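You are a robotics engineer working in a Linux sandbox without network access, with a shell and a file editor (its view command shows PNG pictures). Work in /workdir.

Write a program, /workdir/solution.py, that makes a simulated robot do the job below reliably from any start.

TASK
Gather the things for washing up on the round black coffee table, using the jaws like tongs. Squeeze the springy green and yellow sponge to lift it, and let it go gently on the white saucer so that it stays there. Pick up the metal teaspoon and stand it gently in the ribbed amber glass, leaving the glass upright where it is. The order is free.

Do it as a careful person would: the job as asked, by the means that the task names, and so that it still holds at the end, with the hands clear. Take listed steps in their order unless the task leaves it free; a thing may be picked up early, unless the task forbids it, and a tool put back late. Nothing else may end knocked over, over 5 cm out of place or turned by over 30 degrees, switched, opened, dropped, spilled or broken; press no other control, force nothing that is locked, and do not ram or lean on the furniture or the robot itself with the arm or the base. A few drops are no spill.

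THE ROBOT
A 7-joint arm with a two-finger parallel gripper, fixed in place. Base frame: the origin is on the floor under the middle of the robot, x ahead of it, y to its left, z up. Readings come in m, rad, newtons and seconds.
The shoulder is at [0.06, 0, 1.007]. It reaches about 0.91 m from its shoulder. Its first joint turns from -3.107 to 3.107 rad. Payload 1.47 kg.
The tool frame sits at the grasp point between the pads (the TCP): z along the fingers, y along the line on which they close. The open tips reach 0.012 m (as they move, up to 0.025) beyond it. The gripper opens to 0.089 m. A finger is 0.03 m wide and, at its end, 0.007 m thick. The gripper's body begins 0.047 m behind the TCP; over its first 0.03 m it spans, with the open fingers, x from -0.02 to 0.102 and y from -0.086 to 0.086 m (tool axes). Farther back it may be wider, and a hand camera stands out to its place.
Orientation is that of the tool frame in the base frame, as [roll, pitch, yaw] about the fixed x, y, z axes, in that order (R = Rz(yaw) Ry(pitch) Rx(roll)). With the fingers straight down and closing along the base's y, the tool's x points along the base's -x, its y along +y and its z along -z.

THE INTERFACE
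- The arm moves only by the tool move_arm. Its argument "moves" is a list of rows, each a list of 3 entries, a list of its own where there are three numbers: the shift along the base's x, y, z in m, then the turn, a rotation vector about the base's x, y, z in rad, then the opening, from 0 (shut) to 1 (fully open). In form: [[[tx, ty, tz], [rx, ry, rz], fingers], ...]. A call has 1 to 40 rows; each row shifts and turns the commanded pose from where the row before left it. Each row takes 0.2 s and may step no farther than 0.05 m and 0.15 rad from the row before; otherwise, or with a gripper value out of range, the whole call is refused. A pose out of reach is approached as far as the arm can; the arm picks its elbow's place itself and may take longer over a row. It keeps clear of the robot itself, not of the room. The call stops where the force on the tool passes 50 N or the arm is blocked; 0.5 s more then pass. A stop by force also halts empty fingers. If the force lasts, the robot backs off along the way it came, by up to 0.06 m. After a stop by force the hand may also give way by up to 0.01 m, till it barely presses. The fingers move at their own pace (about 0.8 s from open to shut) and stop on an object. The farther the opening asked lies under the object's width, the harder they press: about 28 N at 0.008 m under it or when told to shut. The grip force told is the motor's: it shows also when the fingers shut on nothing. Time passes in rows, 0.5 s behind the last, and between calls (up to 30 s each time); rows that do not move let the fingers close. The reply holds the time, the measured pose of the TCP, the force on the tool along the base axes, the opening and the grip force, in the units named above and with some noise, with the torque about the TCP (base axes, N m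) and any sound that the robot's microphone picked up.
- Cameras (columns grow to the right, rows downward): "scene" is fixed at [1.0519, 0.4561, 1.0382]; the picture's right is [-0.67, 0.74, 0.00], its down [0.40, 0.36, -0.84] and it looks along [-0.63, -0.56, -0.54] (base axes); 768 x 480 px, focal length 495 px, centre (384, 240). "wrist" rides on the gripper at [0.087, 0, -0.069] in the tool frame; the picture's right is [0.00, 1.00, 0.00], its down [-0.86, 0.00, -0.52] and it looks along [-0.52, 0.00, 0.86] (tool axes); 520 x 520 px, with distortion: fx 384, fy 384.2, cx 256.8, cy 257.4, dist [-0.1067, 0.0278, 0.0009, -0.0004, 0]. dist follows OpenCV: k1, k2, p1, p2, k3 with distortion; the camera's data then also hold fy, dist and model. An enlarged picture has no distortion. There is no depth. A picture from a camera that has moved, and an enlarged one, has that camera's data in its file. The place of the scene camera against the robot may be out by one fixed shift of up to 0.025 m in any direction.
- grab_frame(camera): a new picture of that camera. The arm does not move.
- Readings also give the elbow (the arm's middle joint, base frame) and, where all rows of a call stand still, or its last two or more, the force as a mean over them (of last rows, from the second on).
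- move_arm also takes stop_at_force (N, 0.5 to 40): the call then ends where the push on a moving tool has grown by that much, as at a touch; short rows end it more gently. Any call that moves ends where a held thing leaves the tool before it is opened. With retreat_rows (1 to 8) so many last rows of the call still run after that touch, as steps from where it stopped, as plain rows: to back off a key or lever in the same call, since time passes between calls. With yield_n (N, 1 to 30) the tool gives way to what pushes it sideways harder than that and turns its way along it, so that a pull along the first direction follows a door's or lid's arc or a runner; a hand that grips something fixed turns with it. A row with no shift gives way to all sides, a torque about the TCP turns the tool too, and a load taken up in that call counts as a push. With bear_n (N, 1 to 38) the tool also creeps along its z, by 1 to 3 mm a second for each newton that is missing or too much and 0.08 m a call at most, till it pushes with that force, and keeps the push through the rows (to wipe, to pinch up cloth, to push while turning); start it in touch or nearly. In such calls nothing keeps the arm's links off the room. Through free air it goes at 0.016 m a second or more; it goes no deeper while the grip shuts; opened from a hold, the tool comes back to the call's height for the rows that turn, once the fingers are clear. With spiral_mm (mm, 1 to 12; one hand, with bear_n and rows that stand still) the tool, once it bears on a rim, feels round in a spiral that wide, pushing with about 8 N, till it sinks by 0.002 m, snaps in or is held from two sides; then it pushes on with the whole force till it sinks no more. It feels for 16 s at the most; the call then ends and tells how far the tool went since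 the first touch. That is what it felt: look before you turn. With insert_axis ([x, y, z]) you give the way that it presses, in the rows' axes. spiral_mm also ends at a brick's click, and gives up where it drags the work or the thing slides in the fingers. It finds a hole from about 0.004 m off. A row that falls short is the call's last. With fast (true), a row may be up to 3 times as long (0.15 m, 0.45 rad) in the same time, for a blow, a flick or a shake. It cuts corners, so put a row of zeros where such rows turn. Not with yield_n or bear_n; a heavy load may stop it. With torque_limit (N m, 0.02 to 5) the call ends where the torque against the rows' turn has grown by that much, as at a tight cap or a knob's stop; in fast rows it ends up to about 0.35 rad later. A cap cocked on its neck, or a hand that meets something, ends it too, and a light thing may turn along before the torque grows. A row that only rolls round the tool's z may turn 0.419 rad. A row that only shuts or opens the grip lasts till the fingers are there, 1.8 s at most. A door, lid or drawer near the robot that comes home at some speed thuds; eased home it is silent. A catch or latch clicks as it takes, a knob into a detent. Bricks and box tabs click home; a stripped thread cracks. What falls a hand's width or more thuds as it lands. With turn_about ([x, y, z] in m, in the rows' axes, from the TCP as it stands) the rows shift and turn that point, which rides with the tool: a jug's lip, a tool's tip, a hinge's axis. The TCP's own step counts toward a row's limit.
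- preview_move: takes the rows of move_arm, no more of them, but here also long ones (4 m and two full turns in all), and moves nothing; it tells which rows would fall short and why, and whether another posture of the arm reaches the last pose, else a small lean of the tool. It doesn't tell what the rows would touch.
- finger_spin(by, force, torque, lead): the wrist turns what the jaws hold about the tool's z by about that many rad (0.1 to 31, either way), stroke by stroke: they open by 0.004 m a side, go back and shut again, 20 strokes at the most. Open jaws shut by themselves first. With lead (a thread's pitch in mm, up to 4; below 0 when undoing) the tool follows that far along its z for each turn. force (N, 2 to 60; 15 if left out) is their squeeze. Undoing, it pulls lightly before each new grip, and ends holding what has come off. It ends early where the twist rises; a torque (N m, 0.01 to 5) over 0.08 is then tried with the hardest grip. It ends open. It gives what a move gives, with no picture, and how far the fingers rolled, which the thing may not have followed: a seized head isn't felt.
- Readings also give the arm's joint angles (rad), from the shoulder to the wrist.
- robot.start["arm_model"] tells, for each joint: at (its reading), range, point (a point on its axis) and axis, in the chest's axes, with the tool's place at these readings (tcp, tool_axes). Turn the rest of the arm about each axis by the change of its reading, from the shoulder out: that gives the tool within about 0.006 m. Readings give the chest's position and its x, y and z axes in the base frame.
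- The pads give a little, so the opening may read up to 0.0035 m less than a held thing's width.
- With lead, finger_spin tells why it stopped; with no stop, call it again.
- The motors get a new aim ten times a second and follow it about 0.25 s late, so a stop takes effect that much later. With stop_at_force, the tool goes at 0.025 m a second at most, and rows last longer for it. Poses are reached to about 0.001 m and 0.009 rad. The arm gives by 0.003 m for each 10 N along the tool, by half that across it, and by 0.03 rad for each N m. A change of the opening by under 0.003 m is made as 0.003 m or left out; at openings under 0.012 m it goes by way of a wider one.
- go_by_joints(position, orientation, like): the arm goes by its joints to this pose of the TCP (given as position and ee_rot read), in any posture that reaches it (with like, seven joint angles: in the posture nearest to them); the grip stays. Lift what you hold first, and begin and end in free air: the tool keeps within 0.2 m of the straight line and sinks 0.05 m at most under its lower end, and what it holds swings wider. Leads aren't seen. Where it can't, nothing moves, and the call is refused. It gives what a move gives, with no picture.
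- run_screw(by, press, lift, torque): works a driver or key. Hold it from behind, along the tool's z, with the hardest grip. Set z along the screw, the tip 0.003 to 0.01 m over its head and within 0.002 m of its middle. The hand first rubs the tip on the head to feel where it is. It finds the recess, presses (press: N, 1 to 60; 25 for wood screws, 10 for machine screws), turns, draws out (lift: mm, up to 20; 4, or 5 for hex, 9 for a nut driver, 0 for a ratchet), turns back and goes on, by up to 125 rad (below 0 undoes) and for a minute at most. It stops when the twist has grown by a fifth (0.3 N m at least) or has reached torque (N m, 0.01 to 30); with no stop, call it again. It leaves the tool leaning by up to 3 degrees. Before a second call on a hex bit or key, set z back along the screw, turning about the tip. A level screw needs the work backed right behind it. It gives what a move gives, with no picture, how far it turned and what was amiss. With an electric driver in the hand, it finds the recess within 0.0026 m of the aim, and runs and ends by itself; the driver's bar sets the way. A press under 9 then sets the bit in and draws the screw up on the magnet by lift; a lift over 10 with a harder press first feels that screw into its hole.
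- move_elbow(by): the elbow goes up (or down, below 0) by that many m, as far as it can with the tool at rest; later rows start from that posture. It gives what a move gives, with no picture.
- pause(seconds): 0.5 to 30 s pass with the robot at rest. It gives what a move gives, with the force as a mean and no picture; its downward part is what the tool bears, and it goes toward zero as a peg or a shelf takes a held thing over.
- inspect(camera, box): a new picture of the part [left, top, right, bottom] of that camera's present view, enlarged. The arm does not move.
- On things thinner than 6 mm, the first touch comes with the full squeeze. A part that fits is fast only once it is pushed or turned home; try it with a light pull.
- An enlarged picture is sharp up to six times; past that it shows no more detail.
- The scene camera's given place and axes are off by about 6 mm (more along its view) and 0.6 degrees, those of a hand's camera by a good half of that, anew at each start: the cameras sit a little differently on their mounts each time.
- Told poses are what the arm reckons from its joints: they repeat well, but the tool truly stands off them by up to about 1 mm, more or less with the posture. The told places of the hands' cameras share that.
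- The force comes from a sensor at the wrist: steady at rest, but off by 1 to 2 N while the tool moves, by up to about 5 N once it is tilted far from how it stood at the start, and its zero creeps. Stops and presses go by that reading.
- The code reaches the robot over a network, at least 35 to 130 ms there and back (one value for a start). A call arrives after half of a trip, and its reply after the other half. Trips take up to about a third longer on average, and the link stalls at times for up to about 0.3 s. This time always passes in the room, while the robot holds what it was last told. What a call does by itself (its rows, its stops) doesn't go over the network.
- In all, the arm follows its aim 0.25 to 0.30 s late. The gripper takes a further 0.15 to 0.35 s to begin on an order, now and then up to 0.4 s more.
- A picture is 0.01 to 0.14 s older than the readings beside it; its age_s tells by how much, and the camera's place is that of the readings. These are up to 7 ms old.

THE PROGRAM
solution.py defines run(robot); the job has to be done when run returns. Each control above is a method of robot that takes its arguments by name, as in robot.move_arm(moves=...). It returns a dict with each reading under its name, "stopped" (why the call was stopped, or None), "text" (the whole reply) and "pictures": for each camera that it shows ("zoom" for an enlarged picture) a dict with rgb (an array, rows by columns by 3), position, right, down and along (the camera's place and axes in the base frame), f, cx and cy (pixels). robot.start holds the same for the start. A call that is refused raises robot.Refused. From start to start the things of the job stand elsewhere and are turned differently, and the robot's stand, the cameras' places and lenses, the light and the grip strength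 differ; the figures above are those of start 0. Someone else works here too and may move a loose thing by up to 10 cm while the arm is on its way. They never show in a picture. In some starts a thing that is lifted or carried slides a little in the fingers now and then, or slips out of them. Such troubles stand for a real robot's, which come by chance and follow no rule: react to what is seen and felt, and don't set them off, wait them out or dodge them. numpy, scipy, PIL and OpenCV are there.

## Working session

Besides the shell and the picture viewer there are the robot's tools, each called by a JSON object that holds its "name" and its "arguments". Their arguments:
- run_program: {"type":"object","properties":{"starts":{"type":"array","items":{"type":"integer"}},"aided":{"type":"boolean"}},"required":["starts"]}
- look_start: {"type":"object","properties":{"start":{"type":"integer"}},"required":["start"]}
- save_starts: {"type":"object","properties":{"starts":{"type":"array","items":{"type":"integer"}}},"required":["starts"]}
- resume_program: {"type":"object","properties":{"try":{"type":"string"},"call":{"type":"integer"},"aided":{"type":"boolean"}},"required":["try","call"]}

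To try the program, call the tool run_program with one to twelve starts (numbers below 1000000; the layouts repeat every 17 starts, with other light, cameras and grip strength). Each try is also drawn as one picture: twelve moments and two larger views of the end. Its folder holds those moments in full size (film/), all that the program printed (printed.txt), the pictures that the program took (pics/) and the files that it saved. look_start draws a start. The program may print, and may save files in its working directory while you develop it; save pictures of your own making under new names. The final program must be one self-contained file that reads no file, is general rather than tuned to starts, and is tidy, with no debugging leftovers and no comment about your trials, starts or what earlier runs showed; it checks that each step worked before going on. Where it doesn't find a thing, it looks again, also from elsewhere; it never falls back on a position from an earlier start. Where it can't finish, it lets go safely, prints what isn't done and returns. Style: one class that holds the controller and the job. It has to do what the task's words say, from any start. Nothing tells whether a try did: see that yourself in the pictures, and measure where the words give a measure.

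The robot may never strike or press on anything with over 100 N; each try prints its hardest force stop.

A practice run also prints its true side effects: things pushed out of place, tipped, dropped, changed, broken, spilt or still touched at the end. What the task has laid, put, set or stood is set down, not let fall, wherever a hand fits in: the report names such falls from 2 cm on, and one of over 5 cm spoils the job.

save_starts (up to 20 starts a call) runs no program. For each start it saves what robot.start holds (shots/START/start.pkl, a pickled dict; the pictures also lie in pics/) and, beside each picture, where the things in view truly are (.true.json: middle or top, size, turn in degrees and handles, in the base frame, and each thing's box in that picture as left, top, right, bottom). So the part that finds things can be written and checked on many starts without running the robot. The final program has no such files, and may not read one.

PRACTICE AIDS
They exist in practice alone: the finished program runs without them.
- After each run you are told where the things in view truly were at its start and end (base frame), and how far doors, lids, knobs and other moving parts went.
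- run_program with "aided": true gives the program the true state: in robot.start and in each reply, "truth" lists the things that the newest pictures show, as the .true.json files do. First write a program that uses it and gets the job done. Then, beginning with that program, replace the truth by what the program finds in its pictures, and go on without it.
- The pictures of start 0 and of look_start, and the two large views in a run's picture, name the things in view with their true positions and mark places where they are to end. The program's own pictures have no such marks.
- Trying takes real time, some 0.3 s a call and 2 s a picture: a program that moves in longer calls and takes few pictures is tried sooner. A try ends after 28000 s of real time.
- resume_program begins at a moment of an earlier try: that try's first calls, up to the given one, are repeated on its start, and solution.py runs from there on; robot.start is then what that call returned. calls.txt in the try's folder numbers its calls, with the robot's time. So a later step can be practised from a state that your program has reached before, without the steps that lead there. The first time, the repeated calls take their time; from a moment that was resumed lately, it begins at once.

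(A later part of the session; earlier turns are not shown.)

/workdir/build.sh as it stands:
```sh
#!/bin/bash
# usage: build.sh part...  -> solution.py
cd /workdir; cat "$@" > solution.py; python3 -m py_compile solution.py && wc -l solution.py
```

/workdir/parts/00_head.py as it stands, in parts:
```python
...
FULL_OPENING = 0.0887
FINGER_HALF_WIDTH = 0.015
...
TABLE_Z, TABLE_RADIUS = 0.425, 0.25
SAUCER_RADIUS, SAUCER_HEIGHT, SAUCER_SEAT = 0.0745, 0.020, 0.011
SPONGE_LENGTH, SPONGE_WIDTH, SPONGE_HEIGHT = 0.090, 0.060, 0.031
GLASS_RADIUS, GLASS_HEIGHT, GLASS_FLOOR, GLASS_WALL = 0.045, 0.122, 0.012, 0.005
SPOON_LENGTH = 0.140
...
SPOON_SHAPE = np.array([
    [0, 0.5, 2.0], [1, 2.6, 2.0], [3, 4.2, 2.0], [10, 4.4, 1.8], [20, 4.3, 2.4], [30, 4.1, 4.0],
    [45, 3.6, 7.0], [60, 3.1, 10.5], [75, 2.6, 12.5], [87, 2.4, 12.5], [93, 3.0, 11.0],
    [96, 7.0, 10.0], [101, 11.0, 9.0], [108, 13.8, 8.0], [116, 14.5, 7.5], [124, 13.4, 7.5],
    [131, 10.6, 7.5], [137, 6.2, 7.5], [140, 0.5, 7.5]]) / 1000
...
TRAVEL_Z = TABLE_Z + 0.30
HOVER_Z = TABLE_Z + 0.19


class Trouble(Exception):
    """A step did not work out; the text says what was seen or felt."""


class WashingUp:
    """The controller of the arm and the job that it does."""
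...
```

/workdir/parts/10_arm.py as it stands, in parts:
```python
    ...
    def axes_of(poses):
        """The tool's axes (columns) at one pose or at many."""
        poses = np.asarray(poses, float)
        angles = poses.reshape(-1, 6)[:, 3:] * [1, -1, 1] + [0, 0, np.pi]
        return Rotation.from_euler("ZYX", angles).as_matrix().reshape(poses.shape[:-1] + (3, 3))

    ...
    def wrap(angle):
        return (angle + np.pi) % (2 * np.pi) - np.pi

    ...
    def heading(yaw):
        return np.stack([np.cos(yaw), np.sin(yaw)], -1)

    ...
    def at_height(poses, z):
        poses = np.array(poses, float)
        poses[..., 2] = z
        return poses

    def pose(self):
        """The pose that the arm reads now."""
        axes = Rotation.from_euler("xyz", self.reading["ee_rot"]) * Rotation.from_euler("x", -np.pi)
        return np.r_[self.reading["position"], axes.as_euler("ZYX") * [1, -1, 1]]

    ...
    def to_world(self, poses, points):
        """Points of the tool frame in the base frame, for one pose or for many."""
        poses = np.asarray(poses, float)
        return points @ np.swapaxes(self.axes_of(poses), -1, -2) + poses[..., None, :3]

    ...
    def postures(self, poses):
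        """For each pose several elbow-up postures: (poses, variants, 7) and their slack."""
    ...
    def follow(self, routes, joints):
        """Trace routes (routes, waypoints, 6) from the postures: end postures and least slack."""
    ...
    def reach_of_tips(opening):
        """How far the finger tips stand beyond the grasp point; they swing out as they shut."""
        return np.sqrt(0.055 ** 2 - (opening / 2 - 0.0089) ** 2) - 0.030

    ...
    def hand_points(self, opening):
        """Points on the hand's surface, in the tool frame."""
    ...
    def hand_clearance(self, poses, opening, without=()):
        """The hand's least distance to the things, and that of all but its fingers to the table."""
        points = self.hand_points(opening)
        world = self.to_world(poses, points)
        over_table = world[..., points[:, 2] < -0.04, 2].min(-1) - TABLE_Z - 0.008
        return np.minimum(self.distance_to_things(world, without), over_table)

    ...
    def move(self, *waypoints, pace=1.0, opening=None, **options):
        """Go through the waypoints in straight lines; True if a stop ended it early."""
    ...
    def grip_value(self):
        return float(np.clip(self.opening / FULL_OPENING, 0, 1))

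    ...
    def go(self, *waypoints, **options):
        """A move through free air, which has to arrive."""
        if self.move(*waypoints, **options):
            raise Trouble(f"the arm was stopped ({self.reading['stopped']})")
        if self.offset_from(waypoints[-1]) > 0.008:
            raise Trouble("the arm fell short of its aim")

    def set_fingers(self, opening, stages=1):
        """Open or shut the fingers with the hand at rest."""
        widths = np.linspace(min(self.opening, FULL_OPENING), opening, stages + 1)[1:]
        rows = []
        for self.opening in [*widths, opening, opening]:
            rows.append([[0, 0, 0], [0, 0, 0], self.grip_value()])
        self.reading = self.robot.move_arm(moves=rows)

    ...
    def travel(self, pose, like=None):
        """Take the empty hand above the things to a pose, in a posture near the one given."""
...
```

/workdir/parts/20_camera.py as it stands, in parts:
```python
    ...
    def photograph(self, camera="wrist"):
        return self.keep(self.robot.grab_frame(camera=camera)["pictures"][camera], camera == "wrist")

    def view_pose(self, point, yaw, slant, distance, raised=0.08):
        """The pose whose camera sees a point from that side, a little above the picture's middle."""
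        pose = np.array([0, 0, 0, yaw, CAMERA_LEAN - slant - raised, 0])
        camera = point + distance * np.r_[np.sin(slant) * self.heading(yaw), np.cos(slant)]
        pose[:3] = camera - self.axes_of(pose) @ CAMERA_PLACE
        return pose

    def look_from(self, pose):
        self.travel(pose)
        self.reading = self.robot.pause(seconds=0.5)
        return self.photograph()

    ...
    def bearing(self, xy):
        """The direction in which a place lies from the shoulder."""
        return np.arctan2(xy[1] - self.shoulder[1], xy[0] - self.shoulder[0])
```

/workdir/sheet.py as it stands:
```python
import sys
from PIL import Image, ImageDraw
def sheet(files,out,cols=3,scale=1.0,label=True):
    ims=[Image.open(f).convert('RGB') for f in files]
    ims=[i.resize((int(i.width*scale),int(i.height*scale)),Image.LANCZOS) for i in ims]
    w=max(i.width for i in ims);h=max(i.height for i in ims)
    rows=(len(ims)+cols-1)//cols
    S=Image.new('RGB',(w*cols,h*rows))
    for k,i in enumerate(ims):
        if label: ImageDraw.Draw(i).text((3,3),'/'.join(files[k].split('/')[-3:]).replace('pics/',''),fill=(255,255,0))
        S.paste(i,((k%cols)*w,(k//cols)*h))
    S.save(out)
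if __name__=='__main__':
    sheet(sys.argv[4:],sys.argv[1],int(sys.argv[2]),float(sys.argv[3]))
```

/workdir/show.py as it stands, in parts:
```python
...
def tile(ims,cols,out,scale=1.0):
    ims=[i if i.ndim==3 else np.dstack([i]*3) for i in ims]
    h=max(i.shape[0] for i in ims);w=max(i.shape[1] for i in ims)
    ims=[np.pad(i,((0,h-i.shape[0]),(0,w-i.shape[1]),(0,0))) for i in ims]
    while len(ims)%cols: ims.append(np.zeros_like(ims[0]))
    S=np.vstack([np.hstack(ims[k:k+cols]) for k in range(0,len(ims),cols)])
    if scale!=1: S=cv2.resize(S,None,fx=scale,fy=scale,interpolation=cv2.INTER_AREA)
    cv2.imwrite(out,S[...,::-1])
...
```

View /tmp/a.png

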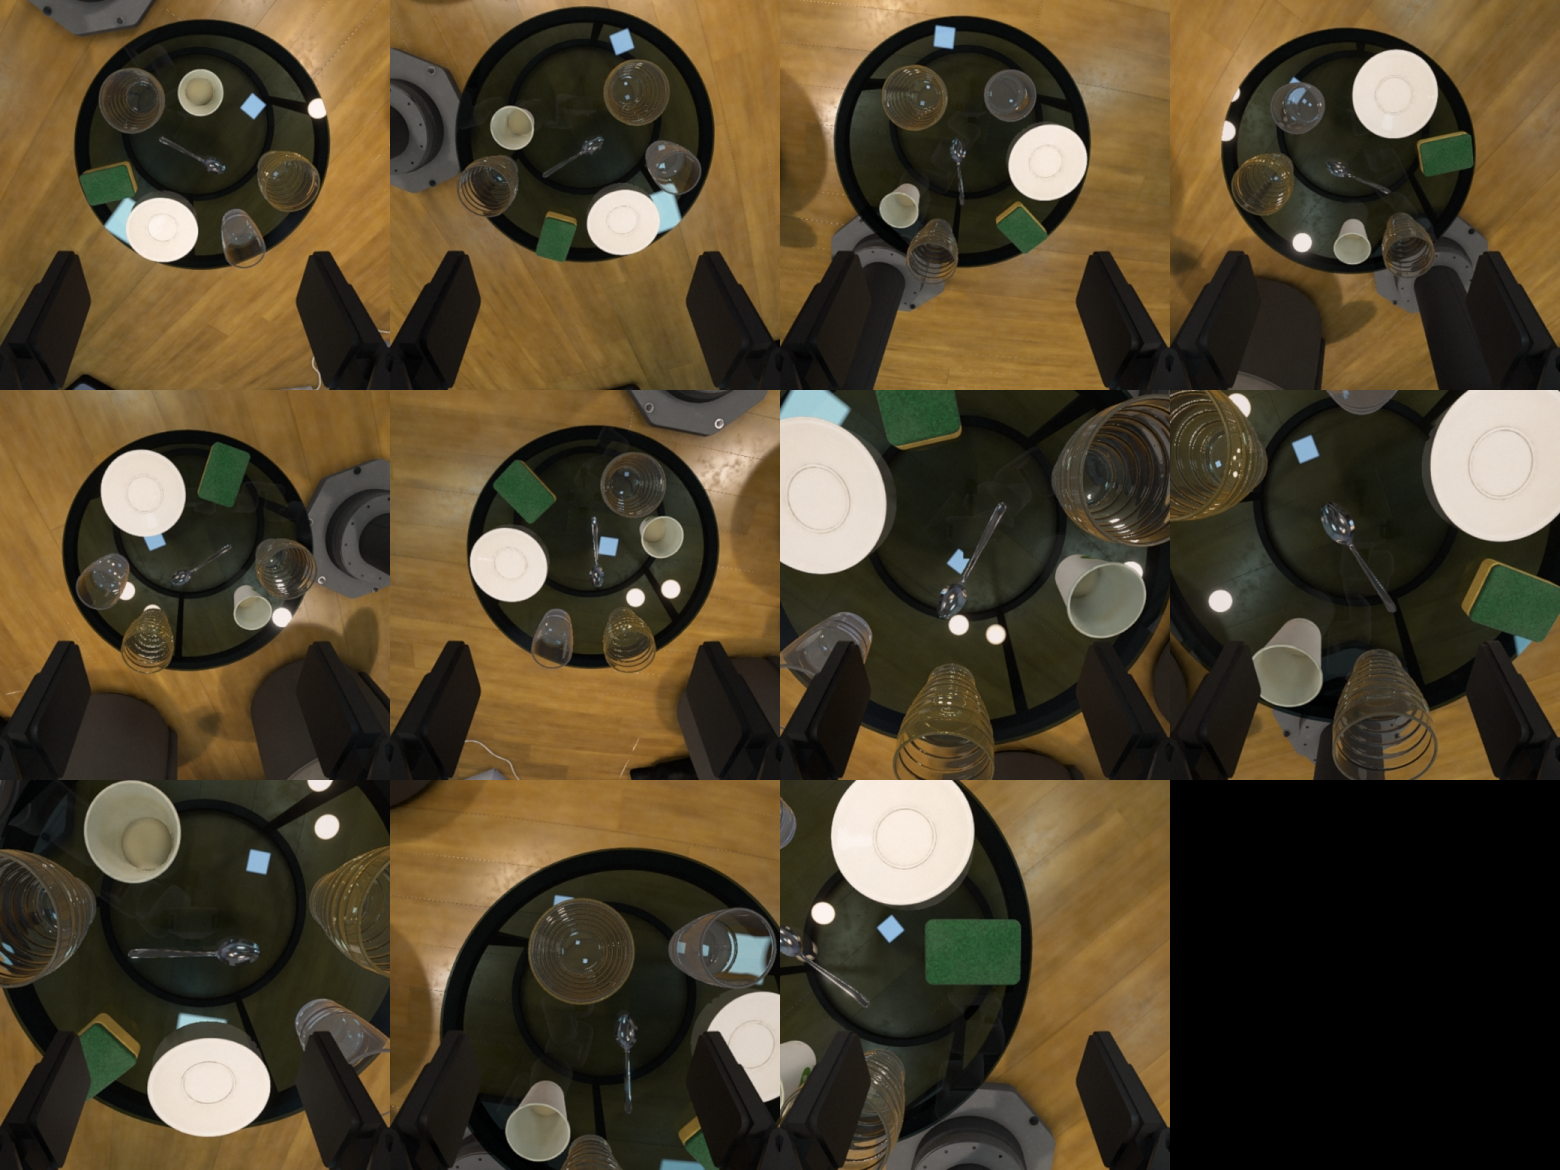

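```bash
cd /workdir; cat > parts/40_plan.py <<'E'
    # ---------------------------------------------------------------- planning

    @staticmethod
    def tightness(room, least, plenty):
        """A cost that is 0 with plenty of room, 1 at the least allowed and endless below that."""
        return np.where(room < least, np.inf, np.clip((plenty - room) / (plenty - least), 0, 1) ** 2)

    def aimed(self, angles, tool_points, targets):
        """Poses with these angles that bring each point of the tool onto its target."""
        poses = np.hstack([np.zeros((len(angles), 3)), angles])
        offsets = (self.axes_of(poses) @ np.asarray(tool_points)[..., None])[..., 0]
        poses[:, :3] = targets - offsets
        return poses

    def to_tool(self, pose, points):
        return (points - pose[:3]) @ self.axes_of(pose)

    def sponge_grasps(self):
        """Grasps across the sponge's width, leaning where reach or room asks for it."""
        sponge = self.things["sponge"]
        flip, pitch, roll, shift = np.array(list(itertools.product(
            (0, np.pi), np.radians([0, 8, -8, 16, -16, 24, -24, 32, -32, 40, -40]),
            np.radians([0, 6, -6, 12, -12]), (0, 0.012, -0.012)))).T
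        sunk = FINGER_HALF_WIDTH * np.abs(np.sin(pitch)) + 0.036 * np.abs(np.sin(roll))
        tips = np.c_[sponge["xy"] + shift[:, None] * self.heading(sponge["yaw"]),
                     sponge["top"] - SPONGE_HEIGHT + 0.005 + sunk]
        poses = self.aimed(np.c_[sponge["yaw"] + flip, pitch, roll],
                           [0, 0, self.reach_of_tips(SPONGE_SQUEEZE)], tips)
        poses[:, :2] += 0.008 * self.axes_of(poses)[:, :2, 2]
        return poses, 1.5 * pitch ** 2 + 4 * np.abs(roll) + 25 * np.abs(shift)

    def sponge_points(self):
        """The middle of the sponge's underside, then its corners."""
        sponge = self.things["sponge"]
        signs = np.array([(0, 0, -1), *itertools.product((-1, 1), (-1, 1), (-1, 0))])
        local = signs * [SPONGE_LENGTH / 2, SPONGE_WIDTH / 2, SPONGE_HEIGHT]
        return Rotation.from_euler("z", sponge["yaw"]).apply(local) + [*sponge["xy"], sponge["top"]]

    def sponge_placings(self, grasp, load):
        """Poses that rest the held sponge level in the middle of the saucer."""
        yaws = grasp[3] + np.radians(np.arange(-180, 180, 15))
        angles = np.c_[yaws, np.tile(grasp[4:], (len(yaws), 1))]
        poses = self.aimed(angles, load[0], np.r_[self.things["saucer"]["xy"], TABLE_Z + SAUCER_SEAT])
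        room = self.hand_clearance(poses, SPONGE_RELEASE, without=("sponge", "saucer"))
        return poses, 2 * self.tightness(room, 0.006, 0.03)

    def spoon_points(self):
        """The spoon's middle line, from the tip of the bowl to the end of the handle."""
        spoon = self.things["spoon"]
        along = np.linspace(SPOON_LENGTH, 0, 15)
        height = np.interp(along, SPOON_SHAPE[:, 0], SPOON_SHAPE[:, 2])
        return np.c_[spoon["xy"] + (along - SPOON_LENGTH / 2)[:, None] * self.heading(spoon["yaw"]),
                     TABLE_Z + height]

    def spoon_grasps(self):
        """Grasps near the handle's end, with the bowl under the camera and the fingers leaning to it."""
        spoon = self.things["spoon"]
        pitch, further, roll = np.array(list(itertools.product(
            np.radians([-8, 0, 6, 12, 18, 24, 30]), (0, 0.006), np.radians([0, 4, -4])))).T
        from_end = 0.008 + 0.032 * np.maximum(pitch, 0) + further
        corner = np.c_[spoon["xy"] + (from_end - SPOON_LENGTH / 2)[:, None] * self.heading(spoon["yaw"]),
                       TABLE_Z + 2 * FINGER_HALF_WIDTH * np.maximum(-np.sin(pitch), 0)]
        poses = self.aimed(np.c_[np.full(len(pitch), spoon["yaw"]), pitch, roll],
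                           [-FINGER_HALF_WIDTH, 0, self.reach_of_tips(SPOON_APPROACH)], corner)
        return poses, 5 * (pitch - SPOON_PITCH) ** 2 + 30 * further + 15 * np.abs(roll)

    def spoon_placings(self, grasp, load):
        """Poses that stand the held spoon on the glass's floor, leaning toward the rim."""
        glass = self.things["amber glass"]
        chord = load[0] - load[-1]
        yaw, lean, short = np.array(list(itertools.product(
            np.radians(np.arange(0, 360, 12)), np.radians([12, 17, 22]), (0, 0.005, 0.010)))).T
        pitch = lean - np.arctan2(chord[0], chord[2])
        tips = np.c_[glass["xy"] + 0.008 * self.heading(yaw), TABLE_Z + GLASS_FLOOR + short]
        poses = self.aimed(np.c_[yaw, pitch, np.zeros(len(yaw))], load[0], tips)
        hand = self.to_world(poses, self.hand_points(SPOON_RELEASE))
        aside = np.abs(np.linalg.norm(hand[..., :2] - glass["xy"], axis=2) - GLASS_RADIUS + GLASS_WALL / 2)
        from_wall = np.hypot(np.maximum(aside - GLASS_WALL / 2, 0), np.maximum(hand[..., 2] - glass["top"], 0))
        room = self.hand_clearance(poses, SPOON_RELEASE, without=("spoon", "amber glass"))
        return poses, (2 * self.tightness(room, 0.008, 0.035) + 1.5 * self.tightness(from_wall.min(1), 0.006, 0.014)
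                       + 120 * short + 0.3 * pitch ** 2 + 4 * (lean - np.radians(19)) ** 2)

    def plan_carry(self, start, joints, placings, height):
        """The cheapest route (lifted, over the goal, at the goal) that the arm can follow, and its cost."""
        poses, cost = placings
        good = np.argsort(cost)[:90]
        good = good[np.isfinite(cost[good])]
        if not len(good):
            return None, np.inf
        poses, cost = np.tile(poses[good], (2, 1)), np.tile(cost[good], 2)
        turn = self.wrap(poses[:, 3] - start[3])
        turn[len(good):] -= 2 * np.pi * np.sign(turn[len(good):])
        poses[:, 3] = start[3] + turn
        starts = np.tile(start, (len(poses), 1))
        routes = np.stack([starts, self.at_height(starts, height), self.at_height(poses, height), poses], 1)
        _, slack = self.follow(routes, np.tile(joints, (len(routes), 1)))
        cost = cost + self.tightness(slack, 0.08, 0.45) + 0.12 * np.abs(turn)
        best = np.argmin(cost)
        return routes[best, 1:], cost[best]

    def plan_grasp(self, name, grasps, opening, points, placings, height):
        """The best grasp from which the thing can also be put at its goal, with the arm's posture."""
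        poses, cost = grasps
        cost = cost + 2 * self.tightness(self.hand_clearance(poses, opening, without=(name,)), 0.003, 0.025)
        joints, slack = self.postures(poses)
        cost = cost[:, None] + self.tightness(slack, 0.08, 0.45) + 0.15 * np.abs(joints[..., 2])
        best, least, tried = None, np.inf, 0
        for index, variant in zip(*np.unravel_index(np.argsort(cost, axis=None), cost.shape)):
            if cost[index, variant] >= least or tried >= (15 if best else 120):
                break
            tried += 1
            grasp, posture = poses[index], joints[index, variant]
            _, rest = self.plan_carry(grasp, posture, placings(grasp, self.to_tool(grasp, points)), height)
            if cost[index, variant] + rest < least:
                best, least = (grasp, posture), cost[index, variant] + rest
        if best is None:
            raise Trouble(f"no way to take the {name} keeps clear of the other things and within reach")
        return best

E
python3 - <<'E'
p='/workdir/parts/00_head.py'; s=open(p).read()
s=s.replace('''HOVER_Z = TABLE_Z + 0.19
''','''HOVER_Z = TABLE_Z + 0.19
SPOON_CARRY_Z = TABLE_Z + 0.265

# Openings of the fingers, and the lean at which they best take the spoon.
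SPONGE_SQUEEZE, SPONGE_RELEASE = 0.048, 0.078
SPOON_APPROACH, SPOON_RELEASE = 0.030, 0.020
SPOON_PITCH = np.radians(16)
''')
open(p,'w').write(s)
E
cat > parts/x_truth.py <<'E'
    def set_truth(self,T):
        N={'sponge':'sponge','saucer':'saucer','teaspoon':'spoon','used amber glass':'amber glass'}
        for n,t in T.items():
            if 'table' in n: continue
            xy=np.array(t['centre'][:2])
            if n=='sponge':
                c=np.array(t['corners'])[:,:2]; e=max((c[1]-c[0],c[2]-c[1]),key=np.linalg.norm)
                th=dict(xy=xy,yaw=np.arctan2(e[1],e[0]),radius=0.036,spread=(-0.02,0,0.02),top=t['top_z']-0.001)
            elif n=='teaspoon':
                th=dict(xy=xy,yaw=np.radians(t['yaw']),radius=0.015,spread=(-0.06,-0.03,0,0.03,0.055),top=0.44)
            else: th=dict(xy=xy,radius=t['size'][0]/2,top=t['foot_top_z'][1])
            self.things[N.get(n,n)]=th

E
cat > /tmp/k.py <<'E'
import pickle,numpy as np,time,json
src=''.join(open('parts/'+f).read() for f in ('00_head.py','10_arm.py','20_camera.py','40_plan.py','x_truth.py')); exec(src)
np.set_printoptions(precision=3,suppress=True,linewidth=200)
ref={t['name']:t for t in json.load(open('shots/8/pics/000_scene.true.json'))['things']}
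for s in range(17):
    class R: start=pickle.load(open(f'shots/{s}/start.pkl','rb'))
    T={t['name']:t for t in json.load(open(f'shots/{s}/pics/000_scene.true.json'))['things']}
    a=next(n for n in ('used clear glass','used smoked glass','saucer') if n in T)
    dy=np.radians(T[a]['yaw']-ref[a]['yaw'])
    for n in ref:
        if n not in T:
            t=dict(ref[n]); t['centre']=Rotation.from_euler('z',dy).apply(np.array(ref[n]['centre'])-ref[a]['centre'])+T[a]['centre']; T[n]=t
    w=WashingUp(R); w.set_truth(T)
    for name,gr,op,pts,pl,h in (('sponge',w.sponge_grasps(),FULL_OPENING,w.sponge_points(),w.sponge_placings,HOVER_Z),('spoon',w.spoon_grasps(),SPOON_APPROACH,w.spoon_points(),w.spoon_placings,SPOON_CARRY_Z)):
        t=time.time()
        try:
            g,q=w.plan_grasp(name,gr,op,pts,pl,h)
            r,c=w.plan_carry(g,q,pl(g,w.to_tool(g,pts)),h)
            tip=w.to_world(r[-1],w.to_tool(g,pts))[0]
            print(s,name,'g',np.degrees(g[3:]).round(),'room %.3f'%w.hand_clearance(g,op,(name,)),'q4 %.2f q7 %.2f'%(q[3],q[6]),'place',np.degrees(r[-1][3:]).round(),'room %.3f'%w.hand_clearance(r[-1],op,(name,'saucer' if name=='sponge' else 'amber glass')),'z %.3f cost %.2f  %.1fs'%(tip[2],c,time.time()-t))
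        except Trouble as e: print(s,e,time.time()-t)
E
python3 /tmp/k.py
```

```text
0 sponge g [ 65.   0. -12.] room 0.017 q4 0.81 q7 -0.70 place [ 65.   0. -12.] room 0.066 z 0.436 cost 0.00  0.3s
0 no way to take the spoon keeps clear of the other things and within reach 1.101266860961914
1 sponge g [54. -8.  0.] room 0.013 q4 1.30 q7 -0.12 place [54. -8.  0.] room 0.070 z 0.436 cost 0.00  0.3s
1 spoon g [37. 30.  4.] room 0.006 q4 2.05 q7 0.01 place [ 36. -45.   0.] room 0.050 z 0.447 cost 1.71  0.6s
2 sponge g [276.  -8.   0.] room 0.018 q4 1.61 q7 1.37 place [261.  -8.   0.] room 0.074 z 0.436 cost 0.03  0.6s
2 no way to take the spoon keeps clear of the other things and within reach 0.9194684028625488
3 sponge g [58. 40.  0.] room 0.019 q4 1.85 q7 -0.33 place [43. 40.  0.] room 0.056 z 0.436 cost 0.03  0.3s
3 no way to take the spoon keeps clear of the other things and within reach 0.8663222789764404
4 sponge g [16.  0.  0.] room 0.046 q4 1.87 q7 -0.15 place [16.  0.  0.] room 0.027 z 0.436 cost 0.00  0.2s
4 spoon g [132.  12.   0.] room 0.009 q4 1.39 q7 -2.04 place [156. -63.   0.] room 0.059 z 0.442 cost 1.62  1.9s
5 sponge g [351.   0.   0.] room 0.028 q4 1.72 q7 0.17 place [351.   0.   0.] room 0.039 z 0.436 cost 0.13  0.6s
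5 spoon g [130.  18.   0.] room 0.024 q4 1.43 q7 -2.21 place [132. -57.   0.] room 0.070 z 0.442 cost 1.25  2.6s
6 sponge g [ 84. -16.   0.] room 0.022 q4 0.88 q7 -0.65 place [ 84. -16.   0.] room 0.063 z 0.436 cost 0.00  0.3s
6 no way to take the spoon keeps clear of the other things and within reach 0.38469719886779785
7 sponge g [41.  8.  0.] room 0.040 q4 0.88 q7 0.27 place [41.  8.  0.] room 0.047 z 0.436 cost 0.00  0.3s
7 spoon g [-137.   30.    0.] room 0.004 q4 1.45 q7 2.78 place [-120.  -45.    0.] room 0.088 z 0.437 cost 1.76  1.2s
8 sponge g [156.  -8.   0.] room 0.049 q4 0.98 q7 -2.06 place [156.  -8.   0.] room 0.036 z 0.436 cost 0.00  0.3s
8 no way to take the spoon keeps clear of the other things and within reach 0.9575858116149902
9 sponge g [50. 16.  0.] room 0.021 q4 0.77 q7 -0.35 place [50. 16.  0.] room 0.040 z 0.436 cost 0.00  0.3s
9 no way to take the spoon keeps clear of the other things and within reach 1.1233396530151367
10 sponge g [71. 16.  0.] room 0.024 q4 1.71 q7 -0.18 place [86. 16.  0.] room 0.026 z 0.436 cost 0.04  0.5s
10 no way to take the spoon keeps clear of the other things and within reach 0.9330556392669678
11 sponge g [123.   0. -12.] room 0.032 q4 0.89 q7 -1.55 place [123.   0. -12.] room 0.047 z 0.436 cost 0.00  0.3s
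11 no way to take the spoon keeps clear of the other things and within reach 0.0209805965423584
12 sponge g [ 39. -16.   0.] room 0.022 q4 1.53 q7 -0.33 place [129. -16.   0.] room 0.040 z 0.436 cost 0.19  0.7s
12 no way to take the spoon keeps clear of the other things and within reach 1.0803806781768799
13 sponge g [95.  8. -6.] room 0.031 q4 0.78 q7 -0.78 place [95.  8. -6.] room 0.045 z 0.436 cost 0.00  0.3s
13 no way to take the spoon keeps clear of the other things and within reach 1.0644567012786865
14 sponge g [31. 24.  0.] room 0.047 q4 0.72 q7 0.14 place [46. 24.  0.] room 0.028 z 0.436 cost 0.05  0.2s
14 spoon g [-132.    0.    0.] room 0.030 q4 0.77 q7 2.48 place [-132.  -75.    0.] room 0.045 z 0.447 cost 2.33  1.4s
15 sponge g [ 74. -16.   0.] room 0.025 q4 1.16 q7 -0.61 place [ 74. -16.   0.] room 0.063 z 0.436 cost 0.00  0.3s
15 no way to take the spoon keeps clear of the other things and within reach 0.9235892295837402
16 sponge g [145. -16.   0.] room 0.032 q4 0.80 q7 -1.62 place [145. -16.   0.] room 0.059 z 0.436 cost 0.00  0.2s
16 no way to take the spoon keeps clear of the other things and within reach 0.9088308811187744
```

```bash
cd /workdir; cat > lay.py <<'E'
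import pickle,numpy as np,time,json
from scipy.spatial.transform import Rotation
ref={t['name']:t for t in json.load(open('shots/8/pics/000_scene.true.json'))['things']}
def layout(s):
    class R: start=pickle.load(open(f'shots/{s}/start.pkl','rb'))
    T={t['name']:t for t in json.load(open(f'shots/{s}/pics/000_scene.true.json'))['things']}
    a=next(n for n in ('used clear glass','used smoked glass','saucer') if n in T)
    dy=np.radians(T[a]['yaw']-ref[a]['yaw'])
    for n in ref:
        if n not in T:
            t=dict(ref[n]); t['centre']=Rotation.from_euler('z',dy).apply(np.array(ref[n]['centre'])-ref[a]['centre'])+T[a]['centre']; T[n]=t
    return R,T
E
cat > /tmp/k2.py <<'E'
import sys; sys.path.insert(0,'.')
from lay import *
src=''.join(open('parts/'+f).read() for f in ('00_head.py','10_arm.py','20_camera.py','40_plan.py','x_truth.py')); exec(src)
np.set_printoptions(precision=3,suppress=True,linewidth=200)
P=np.array([-10,0,10,20,30,40])
print('pitch',P)
for s in range(17):
    R,T=layout(s); w=WashingUp(R); w.set_truth(T); sp=w.things['spoon']
    for side in (1,-1):
      line=f'{s:2d} {side:2d} '
      for fe in (0.008,0.02,0.035):
        pitch=np.radians(P)
        corner=np.c_[np.tile(sp['xy']+(fe-0.07)*w.heading(sp['yaw']),(len(P),1)),TABLE_Z+0.03*np.maximum(-np.sin(pitch),0)]
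        poses=w.aimed(np.c_[np.full(len(P),sp['yaw']+(side<0)*np.pi),pitch*side,0*pitch],[-0.015*side,0,0.025],corner)
        c=w.hand_clearance(poses,0.022,('spoon',)); j,sl=w.postures(poses)
        line+=f'| '+' '.join(f'{int(a*1000):3d}{"*" if b>0.08 else " "}' for a,b in zip(c,sl.max(1)))
      print(line)
E
python3 /tmp/k2.py
```

```text
pitch [-10   0  10  20  30  40]
 0  1 |   8*   0*  -5   -6   -6   -5 |  18*   8*   0   -5   -6   -6 |  31*  20*  10*   2   -3   -6 
 0 -1 |   8*   0*  -5   -6   -6   -5 |  18*   8*   0   -5   -6   -6 |  31*  20*  10*   2   -3   -6 
 1  1 | -17  -12*  -4*   6*  18*  26 | -18  -17  -12*  -3*   7*  19 | -18* -18  -17* -13*  -4*   5 
 1 -1 | -17  -12*  -4*   6*  18*   0 | -18  -17  -12*  -3*   7*   0 | -18  -18  -17* -13*  -4*   0 
 2  1 |   6*  -6* -13  -26  -38  -43 |  14*   0* -10  -19  -32  -44 |   7*  12*  -2* -12  -22  -37 
 2 -1 |  -5*  -5* -11  -26  -38  -43 |  -5*  -5*  -5  -19  -32  -44 |  -1*  -5*  -5* -10  -22  -37 
 3  1 |   8*   0*  -4*  -7  -10  -10*|  18*   8*   0*  -4   -7  -10 |  31*  20*   6*  -2*  -3   -5 
 3 -1 |   8*   0*  -4*  -7  -10  -10*|  18*   8*   0*  -4   -7  -10 |  31*  20*   6*  -2*  -3   -5 
 4  1 |  20*  15*  12*  12*  12*  12*|  27*  20*  15*  12*  12*  12*|  37*  28*  21*  16*  13*  12*
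 4 -1 |  20*  15*  12*  12*   8* -12*|  27*  20*  15*  12*   8* -12*|  37*  28*  21*  16*   8* -12*
 5  1 |   3*  12*  23*  35*  43*  35*|  -5*   3*  13*  25*  37*  40*|  -9*  -7*   1*  12*  24*  31*
 5 -1 |   3*  12*  23*  29*   8*  -7*|  -5*   3*  13*  25*  11*  -2*|  -9*  -7*   1*  12*  20*   0*
 6  1 |   4*  -1*  -6*  -6*  -6*  -5*|  12*   4*  -1*  -6*  -6*  -6*|  23*  11*   4*   0*  -4*  -6*
 6 -1 |   4*  -1*  -6*  -6*  -6*  -5*|  12*   4*  -1*  -6*  -6*  -6*|  23*  11*   4*   0*  -4*  -6*
 7  1 | -16* -11*  -2*   8*  20*  27*| -16* -16* -11*  -1*   9*  21*| -16* -16* -16* -12*  -3*   7*
 7 -1 | -16* -11*  -2*   8*  20*   0*| -16* -16* -11*  -1*   9*   0*| -16* -16* -16* -12*  -3*   0*
 8  1 |   8*   0*  -5*  -8  -11  -12 |  18*   8*   0*  -5   -7  -11 |  31*  20*   7*  -3   -3   -6 
 8 -1 |   8*   0*  -5*  -8  -11  -12 |  18*   8*   0*  -5   -7  -11 |  31*  20*   7*  -3   -3   -6 
 9  1 |   7*   0*  -5*  -6   -6   -5 |  17*   7*   0*  -5   -6   -6 |  30*  19*   9*   1*  -4   -6 
 9 -1 |   7*   0*  -5*  -6   -6   -5 |  17*   7*   0*  -5   -6   -6 |  30*  19*   9*   1*  -4   -6 
10  1 |   9*   1*  -4* -11  -22  -30 |  19*   9*   0*  -4  -17  -30 |  32*  21*  11*   2   -9  -26 
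10 -1 |   9*   1*  -4* -11  -22  -30 |  13*   8*   0*  -4  -17  -30 |  20*  10*   8*   2   -9  -26 
11  1 | -20* -21  -20* -17*  -7*   3*| -18* -20  -21* -20* -16*  -6*|  -8* -17* -21  -20  -20* -17*
11 -1 | -20* -21  -20* -17*  -7*   0*| -18* -20  -21* -20* -16*  -6*|  -8* -17* -21  -20  -20* -17*
12  1 |   8*   0*  -5*  -6*  -6*  -5*|  18*   8*   0*  -5*  -6*  -6*|  31*  20*  10*   2*  -3*  -6*
12 -1 |   8*   0*  -5*  -6*  -6*  -5*|  18*   8*   0*  -5*  -6*  -6*|  31*  20*  10*   2*  -3*  -6*
13  1 |   8*   0*  -5*  -6   -7  -12 |  18*   8*   0*  -5   -6   -6 |  31*  20*  10*   0*  -6   -6 
13 -1 |   8*   0*  -5*  -6   -7  -12 |  18*   8*   0*  -5   -6   -6 |  31*  20*  10*   0*  -6   -6 
14  1 |  28*  30*  19    0  -18  -35 |  28*  30*  27   11  -10  -28 |  26*  28*  32   25    4  -13 
14 -1 |  17*  -4* -21  -36  -36  -36 |  29*   6* -13  -28  -36  -36 |  28*  21*   1  -14  -25  -32 
15  1 |   7*  -3* -10  -15  -17  -17 |  17*   2*  -6* -10  -15  -17 |  30*  12*  -1*  -8   -8  -13 
15 -1 |   7*  -3* -10  -15  -17  -17 |  17*   2*  -6* -10  -15  -17 |  29*  12*  -1*  -8   -8  -13 
16  1 |   8*   0*  -5*  -6*  -6*  -5 |  18*   8*   0*  -5*  -6*  -6 |  31*  20*  10*   2*  -3*  -6*
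16 -1 |   8*   0*  -5*  -6*  -6*  -5 |  18*   8*   0*  -5*  -6*  -6 |  31*  20*  10*   2*  -3*  -6*
```

```bash
cd /workdir; cat >> parts/10_arm.py <<'E'
    def feel_down(self, pose, beyond, force):
        """Creep straight down, to a little beyond a pose at most; True if something was touched."""
        self.reading = self.robot.pause(seconds=0.5)
        way = np.asarray(pose[:3]) - [0, 0, beyond] - self.pose()[:3]
        steps = int(np.clip(np.linalg.norm(way) / 0.0008, 1, 40))
        rows = [[(way / steps).tolist(), [0, 0, 0], self.grip_value()]] * steps
        self.reading = self.robot.move_arm(moves=rows, stop_at_force=force)
        return bool(self.reading["stopped"])

    def nudge(self, shift):
        """A small straight step from where the tool was last sent."""
        self.reading = self.robot.move_arm(moves=[[list(shift), [0, 0, 0], self.grip_value()]])

E
cat > parts/x_exp.py <<'E'
    def info(self,tag,name='teaspoon'):
        r=self.reading
        t=[t for t in r.get('truth',[]) if t['name']==name]
        s=''
        if t:
            t=t[0]; s=f"{t['centre']} yaw {t.get('yaw')} tilt {t.get('tilt')} z {t.get('foot_top_z',t.get('top_z'))} tool {(1000*self.to_tool(self.pose(),np.array(t['centre']))).round(1)}"
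            if 'handles' in t: s+=f" h {(1000*self.to_tool(self.pose(),np.array(t['handles'][0]))).round(1)}"
        print(f"{tag:8s} t {r['t']} z {r['position'][2]} F {r.get('mean force',r['wrist_force'])} w {r['width']} gf {r['gripper_force']} stop {r['stopped']} | {s}")
    def truth(self):
        p=self.photograph(); self.reading=self.robot.pause(seconds=0.5)
        self.set_truth({t['name']:t for t in self.reading['truth']})
    def exp(self):
        c=np.array([t['centre'] for t in self.robot.start['truth'] if t['name']=='teaspoon'][0])
        self.look_from(self.view_pose(c,self.bearing(c)+2.0,0.3,0.5)); self.truth(); print(list(self.things))
        for a,fe in ((40,0.030),(30,0.028),(30,0.018),(20,0.02),(45,0.04),(35,0.036)):
            sp=self.things['spoon']; pitch=np.radians([a])
            corner=np.r_[sp['xy']+(fe-0.07)*self.heading(sp['yaw']),TABLE_Z]
            g=self.aimed(np.c_[sp['yaw'],pitch,0],[-0.015,0,0.025],corner)[0]
            print('== pitch',a,'from end',fe,'room',self.hand_clearance(g,0.024,('spoon',)))
            self.set_fingers(0.024)
            if a==40: self.travel(self.at_height(g,HOVER_Z))
            self.go(g+[0,0,0.03,0,0,0]); self.go(g+[0,0,0.005,0,0,0],pace=0.3)
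            hit=self.feel_down(g,0.004,2.5); self.info('touch'); print('   dz',self.pose()[2]-g[2],self.reading['text'][:150] if a==40 else '')
            self.nudge([0,0,0.001]); self.info('back')
            self.set_fingers(0.0); self.info('shut')
            low=self.pose()
            self.move(low+[0,0,0.03,0,0,0],pace=0.3); self.info('lift'); self.photograph()
            self.reading=self.robot.pause(seconds=2); self.info('wait')
            self.move(low+[0,0,0.002,0,0,0],pace=0.3); self.set_fingers(0.024); self.info('open')
            self.move(low+[0,0,0.03,0,0,0],pace=0.3); self.truth()

def run(robot):
    np.set_printoptions(suppress=True)
    WashingUp(robot).exp()
E
./build.sh parts/00_head.py parts/10_arm.py parts/20_camera.py parts/40_plan.py parts/x_truth.py parts/x_exp.py
```

```text
546 solution.py
```

{"name": "run_program", "arguments": {"starts": [5], "aided": true}}

```text
start 5: the program ran to its end; ended at 135 s after 97 calls; force stops 0; side effects: none; picture: runs/005_start5/film.png
truly, at the start (base frame, m): sponge middle [0.548, 0.009, 0.441]; saucer middle [0.698, 0.066, 0.435], turned -45.0 degrees; teaspoon middle [0.511, 0.237, 0.432], turned 130.0 degrees; used amber glass middle [0.559, 0.361, 0.486], turned -82.0 degrees; used smoked glass middle [0.439, 0.089, 0.486], turned -135.0 degrees
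truly, at the end (base frame, m): sponge middle [0.548, 0.009, 0.441]; saucer middle [0.698, 0.066, 0.435], turned -45.0 degrees; teaspoon middle [0.511, 0.238, 0.432], turned 129.0 degrees; used amber glass middle [0.559, 0.361, 0.486], turned -82.0 degrees; used paper cup middle [0.442, 0.191, 0.464], turned -15.0 degrees; used smoked glass middle [0.439, 0.089, 0.486], turned -135.0 degrees; used clear glass middle [0.71, 0.236, 0.484], turned -135.0 degrees; round coffee table middle [0.575, 0.182, 0.212], turned -135.0 degrees
5 from end 0.04 room 0.029686951411210805
touch    t 103.0 z 0.4533 F [-0.1, -0.3, 0.2] w 0.024 gf 0.1 stop stopped in row 8: the force on the tool changed by as much as was asked; the commanded pose now lies on the row's line, as far along as the tool got | [0.511, 0.238, 0.432] yaw 129.0 tilt 0 z [0.425, 0.439] tool [12.2  0.2 42. ] h [-1.9  0.8 28. ]
   dz 1.5728752538080037e-05 
back     t 103.8 z 0.4547 F [0.2, -0.2, -0.2] w 0.024 gf 0.1 stop None | [0.511, 0.238, 0.432] yaw 129.0 tilt 0 z [0.425, 0.439] tool [11.1  0.4 42.9] h [-3.  1. 29.]
shut     t 105.9 z 0.4546 F [0.05, -0.21, -0.26] w 0.0079 gf 24.0 stop None | [0.511, 0.238, 0.432] yaw 128.0 tilt 0 z [0.425, 0.439] tool [11.1  0.5 42.7] h [-2.6  0.3 29.2]
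lift     t 107.2 z 0.4841 F [0.3, -0.3, -0.6] w 0.0079 gf 23.8 stop None | [0.51, 0.238, 0.462] yaw 128.0 tilt 0 z [0.454, 0.469] tool [11.7 -0.  42.6] h [-2.7 -0.2 29.8]
wait     t 110.0 z 0.484 F [0.24, -0.23, -0.54] w 0.0079 gf 23.7 stop None | [0.511, 0.238, 0.462] yaw 128.0 tilt 0 z [0.454, 0.469] tool [11.5  0.6 42.3] h [-2.9  0.4 29.5]
open     t 113.3 z 0.4568 F [0.19, -0.14, -0.26] w 0.024 gf 0.1 stop None | [0.511, 0.238, 0.432] yaw 129.0 tilt 0 z [0.425, 0.439] tool [ 9.3  0.7 44. ] h [-4.4  0.5 30.5]
== pitch 35 from end 0.036 room 0.02736852169075618
touch    t 123.0 z 0.4543 F [0.1, -0.2, 0.3] w 0.024 gf 0.3 stop stopped in row 7: the force on the tool changed by as much as was asked; the commanded pose now lies on the row's line, as far along as the tool got | [0.511, 0.238, 0.432] yaw 129.0 tilt 0 z [0.425, 0.439] tool [16.  -0.1 38.6] h [ 0.3 -0.1 27.5]
   dz 0.0002175523475095309 
back     t 123.8 z 0.4552 F [0.2, -0.2, -0.2] w 0.024 gf 0.0 stop None | [0.511, 0.238, 0.432] yaw 129.0 tilt 0 z [0.425, 0.439] tool [16.2 -1.  39.8] h [ 0.5 -1.  28.7]
shut     t 125.7 z 0.455 F [0.01, -0.15, -0.06] w 0.0079 gf 24.3 stop None | [0.511, 0.238, 0.432] yaw 129.0 tilt 1 z [0.425, 0.439] tool [16.1 -0.7 39.5] h [ 0.4 -0.7 28.5]
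lift     t 127.0 z 0.4857 F [0.2, 0.1, -0.6] w 0.0079 gf 23.5 stop None | [0.511, 0.238, 0.463] yaw 129.0 tilt 1 z [0.455, 0.47] tool [15.9 -0.5 39. ] h [-0.4 -0.5 28.8]
wait     t 129.8 z 0.4856 F [0.03, -0.14, -0.56] w 0.0079 gf 24.2 stop None | [0.511, 0.238, 0.463] yaw 129.0 tilt 1 z [0.455, 0.47] tool [16.  -0.4 39. ] h [-0.2 -0.4 28.7]
open     t 132.8 z 0.4561 F [0.12, -0.1, -0.05] w 0.024 gf 0.0 stop None | [0.511, 0.238, 0.432] yaw 129.0 tilt 0 z [0.425, 0.439] tool [15.7 -0.6 40.4] h [-0.  -0.6 29.4]
```

```bash
cd /workdir; d=$(ls -d runs/*_start5 | tail -1); cat $d/printed.txt; python3 sheet.py /tmp/a.png 4 0.7 $(ls $d/pics/*wrist.png | tail -12)
```

```text
['sponge', 'saucer', 'spoon', 'amber glass', 'used paper cup', 'used smoked glass', 'used clear glass']
== pitch 40 from end 0.03 room 0.033498294386577115
touch    t 24.7 z 0.454 F [0.0, -0.5, 0.2] w 0.0235 gf 0.0 stop stopped in row 8: the force on the tool changed by as much as was asked; the commanded pose now lies on the row's line, as far along as the tool got | [0.511, 0.237, 0.432] yaw 130.0 tilt 0 z [0.425, 0.439] tool [20.9 -0.1 46.1] h [ 5.6  0.2 33.4]
   dz 0.00020707477672748942 t: 24.7
position: [0.5403, 0.2021, 0.454]
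ee_rot: [3.141, -0.696, 2.267]
wrist_force: [0.0, -0.5, 0.2]
moment: [0.09, 0.11, 0.0]
width: 0.0235
gripper
back     t 25.6 z 0.4549 F [-0.1, -0.3, -0.1] w 0.0235 gf 0.0 stop None | [0.511, 0.237, 0.432] yaw 130.0 tilt 0 z [0.425, 0.439] tool [19.3 -0.8 45.9] h [ 4.  -0.4 33.2]
shut     t 27.5 z 0.4548 F [-0.01, -0.4, -0.26] w 0.0084 gf 23.6 stop None | [0.511, 0.237, 0.432] yaw 130.0 tilt 0 z [0.425, 0.439] tool [19.8 -0.1 46.3] h [ 5.1 -0.5 33.9]
lift     t 28.8 z 0.4846 F [0.0, -0.4, -0.3] w 0.0084 gf 23.6 stop None | [0.511, 0.237, 0.462] yaw 130.0 tilt 0 z [0.455, 0.469] tool [19.8  0.  46. ] h [ 5.  -0.4 33.7]
wait     t 31.6 z 0.4846 F [0.08, -0.21, -0.49] w 0.0084 gf 24.3 stop None | [0.511, 0.237, 0.462] yaw 130.0 tilt 0 z [0.455, 0.469] tool [20.  -0.2 46.1] h [ 5.3 -0.6 33.8]
open     t 34.6 z 0.4568 F [0.08, -0.25, -0.19] w 0.0244 gf 0.0 stop None | [0.511, 0.238, 0.432] yaw 130.0 tilt 0 z [0.425, 0.439] tool [18.6  0.3 47.8] h [ 3.8 -0.1 35.5]
== pitch 30 from end 0.028 room 0.029919297644675692
touch    t 44.4 z 0.4543 F [0.3, -0.4, 0.3] w 0.0244 gf 0.1 stop stopped in row 9: the force on the tool changed by as much as was asked; the commanded pose now lies on the row's line, as far along as the tool got | [0.511, 0.238, 0.432] yaw 130.0 tilt 0 z [0.425, 0.439] tool [24.7 -0.3 39.9] h [ 8.1 -0.8 30.3]
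   dz 0.0001493649053890267 
back     t 45.3 z 0.4554 F [0.2, -0.3, -0.1] w 0.0244 gf 0.1 stop None | [0.511, 0.238, 0.432] yaw 130.0 tilt 0 z [0.425, 0.439] tool [23.9 -0.3 40.6] h [ 7.2 -0.8 31.1]
shut     t 47.2 z 0.4554 F [-0.01, -0.17, -0.1] w 0.0084 gf 23.8 stop None | [0.511, 0.238, 0.432] yaw 130.0 tilt 0 z [0.425, 0.439] tool [23.9 -0.3 40.6] h [ 6.7 -0.1 30.8]
lift     t 48.5 z 0.4854 F [0.0, -0.1, -0.2] w 0.0084 gf 23.9 stop None | [0.511, 0.237, 0.462] yaw 130.0 tilt 0 z [0.455, 0.469] tool [23.2 -0.  40.3] h [ 7.2  0.1 31.1]
wait     t 51.2 z 0.4856 F [0.1, -0.2, -0.38] w 0.0084 gf 23.9 stop None | [0.511, 0.237, 0.462] yaw 130.0 tilt 0 z [0.455, 0.469] tool [23.3 -0.5 40.5] h [ 6.7  0.4 31. ]
open     t 54.2 z 0.4573 F [-0.05, -0.15, -0.09] w 0.0244 gf 0.0 stop None | [0.511, 0.238, 0.432] yaw 130.0 tilt 0 z [0.425, 0.439] tool [23.2 -0.2 42.5] h [ 6.  -0.  32.6]
== pitch 30 from end 0.018 room 0.0375099610616282
touch    t 63.7 z 0.4542 F [0.3, -0.2, 0.3] w 0.0244 gf 0.0 stop stopped in row 7: the force on the tool changed by as much as was asked; the commanded pose now lies on the row's line, as far along as the tool got | [0.511, 0.238, 0.432] yaw 130.0 tilt 0 z [0.425, 0.439] tool [33.6 -0.  44.8] h [16.4  0.2 35. ]
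   dz 4.9364905389037705e-05 
back     t 64.6 z 0.4552 F [0.1, -0.1, 0.0] w 0.0244 gf 0.0 stop None | [0.511, 0.238, 0.432] yaw 130.0 tilt 0 z [0.425, 0.439] tool [33.1 -0.2 45.7] h [15.9  0.1 35.8]
shut     t 66.5 z 0.4562 F [0.35, -0.11, 1.12] w 0.0 gf 18.3 stop None | [0.512, 0.238, 0.432] yaw 131.0 tilt 2 z [0.424, 0.44] tool [32.2  0.4 46.3] h [14.9  0.6 36.4]
lift     t 67.5 z 0.4786 F [-0.3, -0.3, -0.2] w 0.0 gf 17.4 stop stopped in row 3: the held thing left the tool; the commanded pose is now the measured one | [0.512, 0.238, 0.432] yaw 130.0 tilt 5 z [0.424, 0.44] tool [20.5  1.2 65.5] h [ 3.9  0.7 55.9]
wait     t 70.2 z 0.4786 F [-0.01, -0.18, -0.27] w 0.0 gf 17.7 stop None | [0.512, 0.238, 0.432] yaw 130.0 tilt 5 z [0.424, 0.44] tool [20.5  1.4 65.4] h [ 3.8  0.9 55.9]
open     t 73.2 z 0.4582 F [0.0, -0.13, -0.17] w 0.024 gf 0.0 stop None | [0.512, 0.238, 0.432] yaw 130.0 tilt 5 z [0.424, 0.44] tool [31.1  1.1 48. ] h [14.5  0.6 38.5]
== pitch 20 from end 0.02 room 0.02582766633059614
touch    t 83.1 z 0.4537 F [-0.2, -0.1, 0.8] w 0.024 gf 0.1 stop stopped in row 8: the force on the tool changed by as much as was asked; the commanded pose now lies on the row's line, as far along as the tool got | [0.512, 0.238, 0.432] yaw 130.0 tilt 5 z [0.424, 0.44] tool [34.5 -0.2 35.8] h [16.5 -0.5 29.2]
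   dz 7.738233046727938e-05 
back     t 84.0 z 0.4548 F [0.1, 0.0, -0.1] w 0.024 gf 0.1 stop None | [0.512, 0.238, 0.432] yaw 130.0 tilt 5 z [0.424, 0.44] tool [33.9  0.2 36.8] h [15.9 -0.2 30.2]
shut     t 85.9 z 0.4555 F [0.3, 0.0, 1.17] w 0.0 gf 17.7 stop None | [0.512, 0.238, 0.432] yaw 129.0 tilt 1 z [0.425, 0.439] tool [33.8 -0.3 37.5] h [15.7 -0.6 30.8]
lift     t 87.1 z 0.478 F [-0.3, 0.1, -0.5] w 0.0 gf 19.0 stop stopped in row 3: the held thing left the tool; the commanded pose is now the measured one | [0.511, 0.238, 0.432] yaw 129.0 tilt 0 z [0.425, 0.439] tool [27.1 -0.3 58.7] h [ 8.5  0.1 52. ]
wait     t 89.8 z 0.478 F [-0.01, 0.05, -0.12] w 0.0 gf 19.9 stop None | [0.511, 0.238, 0.432] yaw 129.0 tilt 0 z [0.425, 0.439] tool [27.2 -0.5 58.8] h [ 8.5 -0.1 52. ]
open     t 92.8 z 0.4576 F [-0.02, 0.01, -0.06] w 0.024 gf 0.1 stop None | [0.511, 0.238, 0.432] yaw 129.0 tilt 0 z [0.425, 0.439] tool [33.2 -0.9 39.5] h [14.5 -0.5 32.6]
== pitch 45 from end 0.04 room 0.029686951411210805
touch    t 103.0 z 0.4533 F [-0.1, -0.3, 0.2] w 0.024 gf 0.1 stop stopped in row 8: the force on the tool changed by as much as was asked; the commanded pose now lies on the row's line, as far along as the tool got | [0.511, 0.238, 0.432] yaw 129.0 tilt 0 z [0.425, 0.439] tool [12.2  0.2 42. ] h [-1.9  0.8 28. ]
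   dz 1.5728752538080037e-05 
back     t 103.8 z 0.4547 F [0.2, -0.2, -0.2] w 0.024 gf 0.1 stop None | [0.511, 0.238, 0.432] yaw 129.0 tilt 0 z [0.425, 0.439] tool [11.1  0.4 42.9] h [-3.  1. 29.]
shut     t 105.9 z 0.4546 F [0.05, -0.21, -0.26] w 0.0079 gf 24.0 stop None | [0.511, 0.238, 0.432] yaw 128.0 tilt 0 z [0.425, 0.439] tool [11.1  0.5 42.7] h [-2.6  0.3 29.2]
lift     t 107.2 z 0.4841 F [0.3, -0.3, -0.6] w 0.0079 gf 23.8 stop None | [0.51, 0.238, 0.462] yaw 128.0 tilt 0 z [0.454, 0.469] tool [11.7 -0.  42.6] h [-2.7 -0.2 29.8]
wait     t 110.0 z 0.484 F [0.24, -0.23, -0.54] w 0.0079 gf 23.7 stop None | [0.511, 0.238, 0.462] yaw 128.0 tilt 0 z [0.454, 0.469] tool [11.5  0.6 42.3] h [-2.9  0.4 29.5]
open     t 113.3 z 0.4568 F [0.19, -0.14, -0.26] w 0.024 gf 0.1 stop None | [0.511, 0.238, 0.432] yaw 129.0 tilt 0 z [0.425, 0.439] tool [ 9.3  0.7 44. ] h [-4.4  0.5 30.5]
== pitch 35 from end 0.036 room 0.02736852169075618
touch    t 123.0 z 0.4543 F [0.1, -0.2, 0.3] w 0.024 gf 0.3 stop stopped in row 7: the force on the tool changed by as much as was asked; the commanded pose now lies on the row's line, as far along as the tool got | [0.511, 0.238, 0.432] yaw 129.0 tilt 0 z [0.425, 0.439] tool [16.  -0.1 38.6] h [ 0.3 -0.1 27.5]
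   dz 0.0002175523475095309 
back     t 123.8 z 0.4552 F [0.2, -0.2, -0.2] w 0.024 gf 0.0 stop None | [0.511, 0.238, 0.432] yaw 129.0 tilt 0 z [0.425, 0.439] tool [16.2 -1.  39.8] h [ 0.5 -1.  28.7]
shut     t 125.7 z 0.455 F [0.01, -0.15, -0.06] w 0.0079 gf 24.3 stop None | [0.511, 0.238, 0.432] yaw 129.0 tilt 1 z [0.425, 0.439] tool [16.1 -0.7 39.5] h [ 0.4 -0.7 28.5]
lift     t 127.0 z 0.4857 F [0.2, 0.1, -0.6] w 0.0079 gf 23.5 stop None | [0.511, 0.238, 0.463] yaw 129.0 tilt 1 z [0.455, 0.47] tool [15.9 -0.5 39. ] h [-0.4 -0.5 28.8]
wait     t 129.8 z 0.4856 F [0.03, -0.14, -0.56] w 0.0079 gf 24.2 stop None | [0.511, 0.238, 0.463] yaw 129.0 tilt 1 z [0.455, 0.47] tool [16.  -0.4 39. ] h [-0.2 -0.4 28.7]
open     t 132.8 z 0.4561 F [0.12, -0.1, -0.05] w 0.024 gf 0.0 stop None | [0.511, 0.238, 0.432] yaw 129.0 tilt 0 z [0.425, 0.439] tool [15.7 -0.6 40.4] h [-0.  -0.6 29.4]
```

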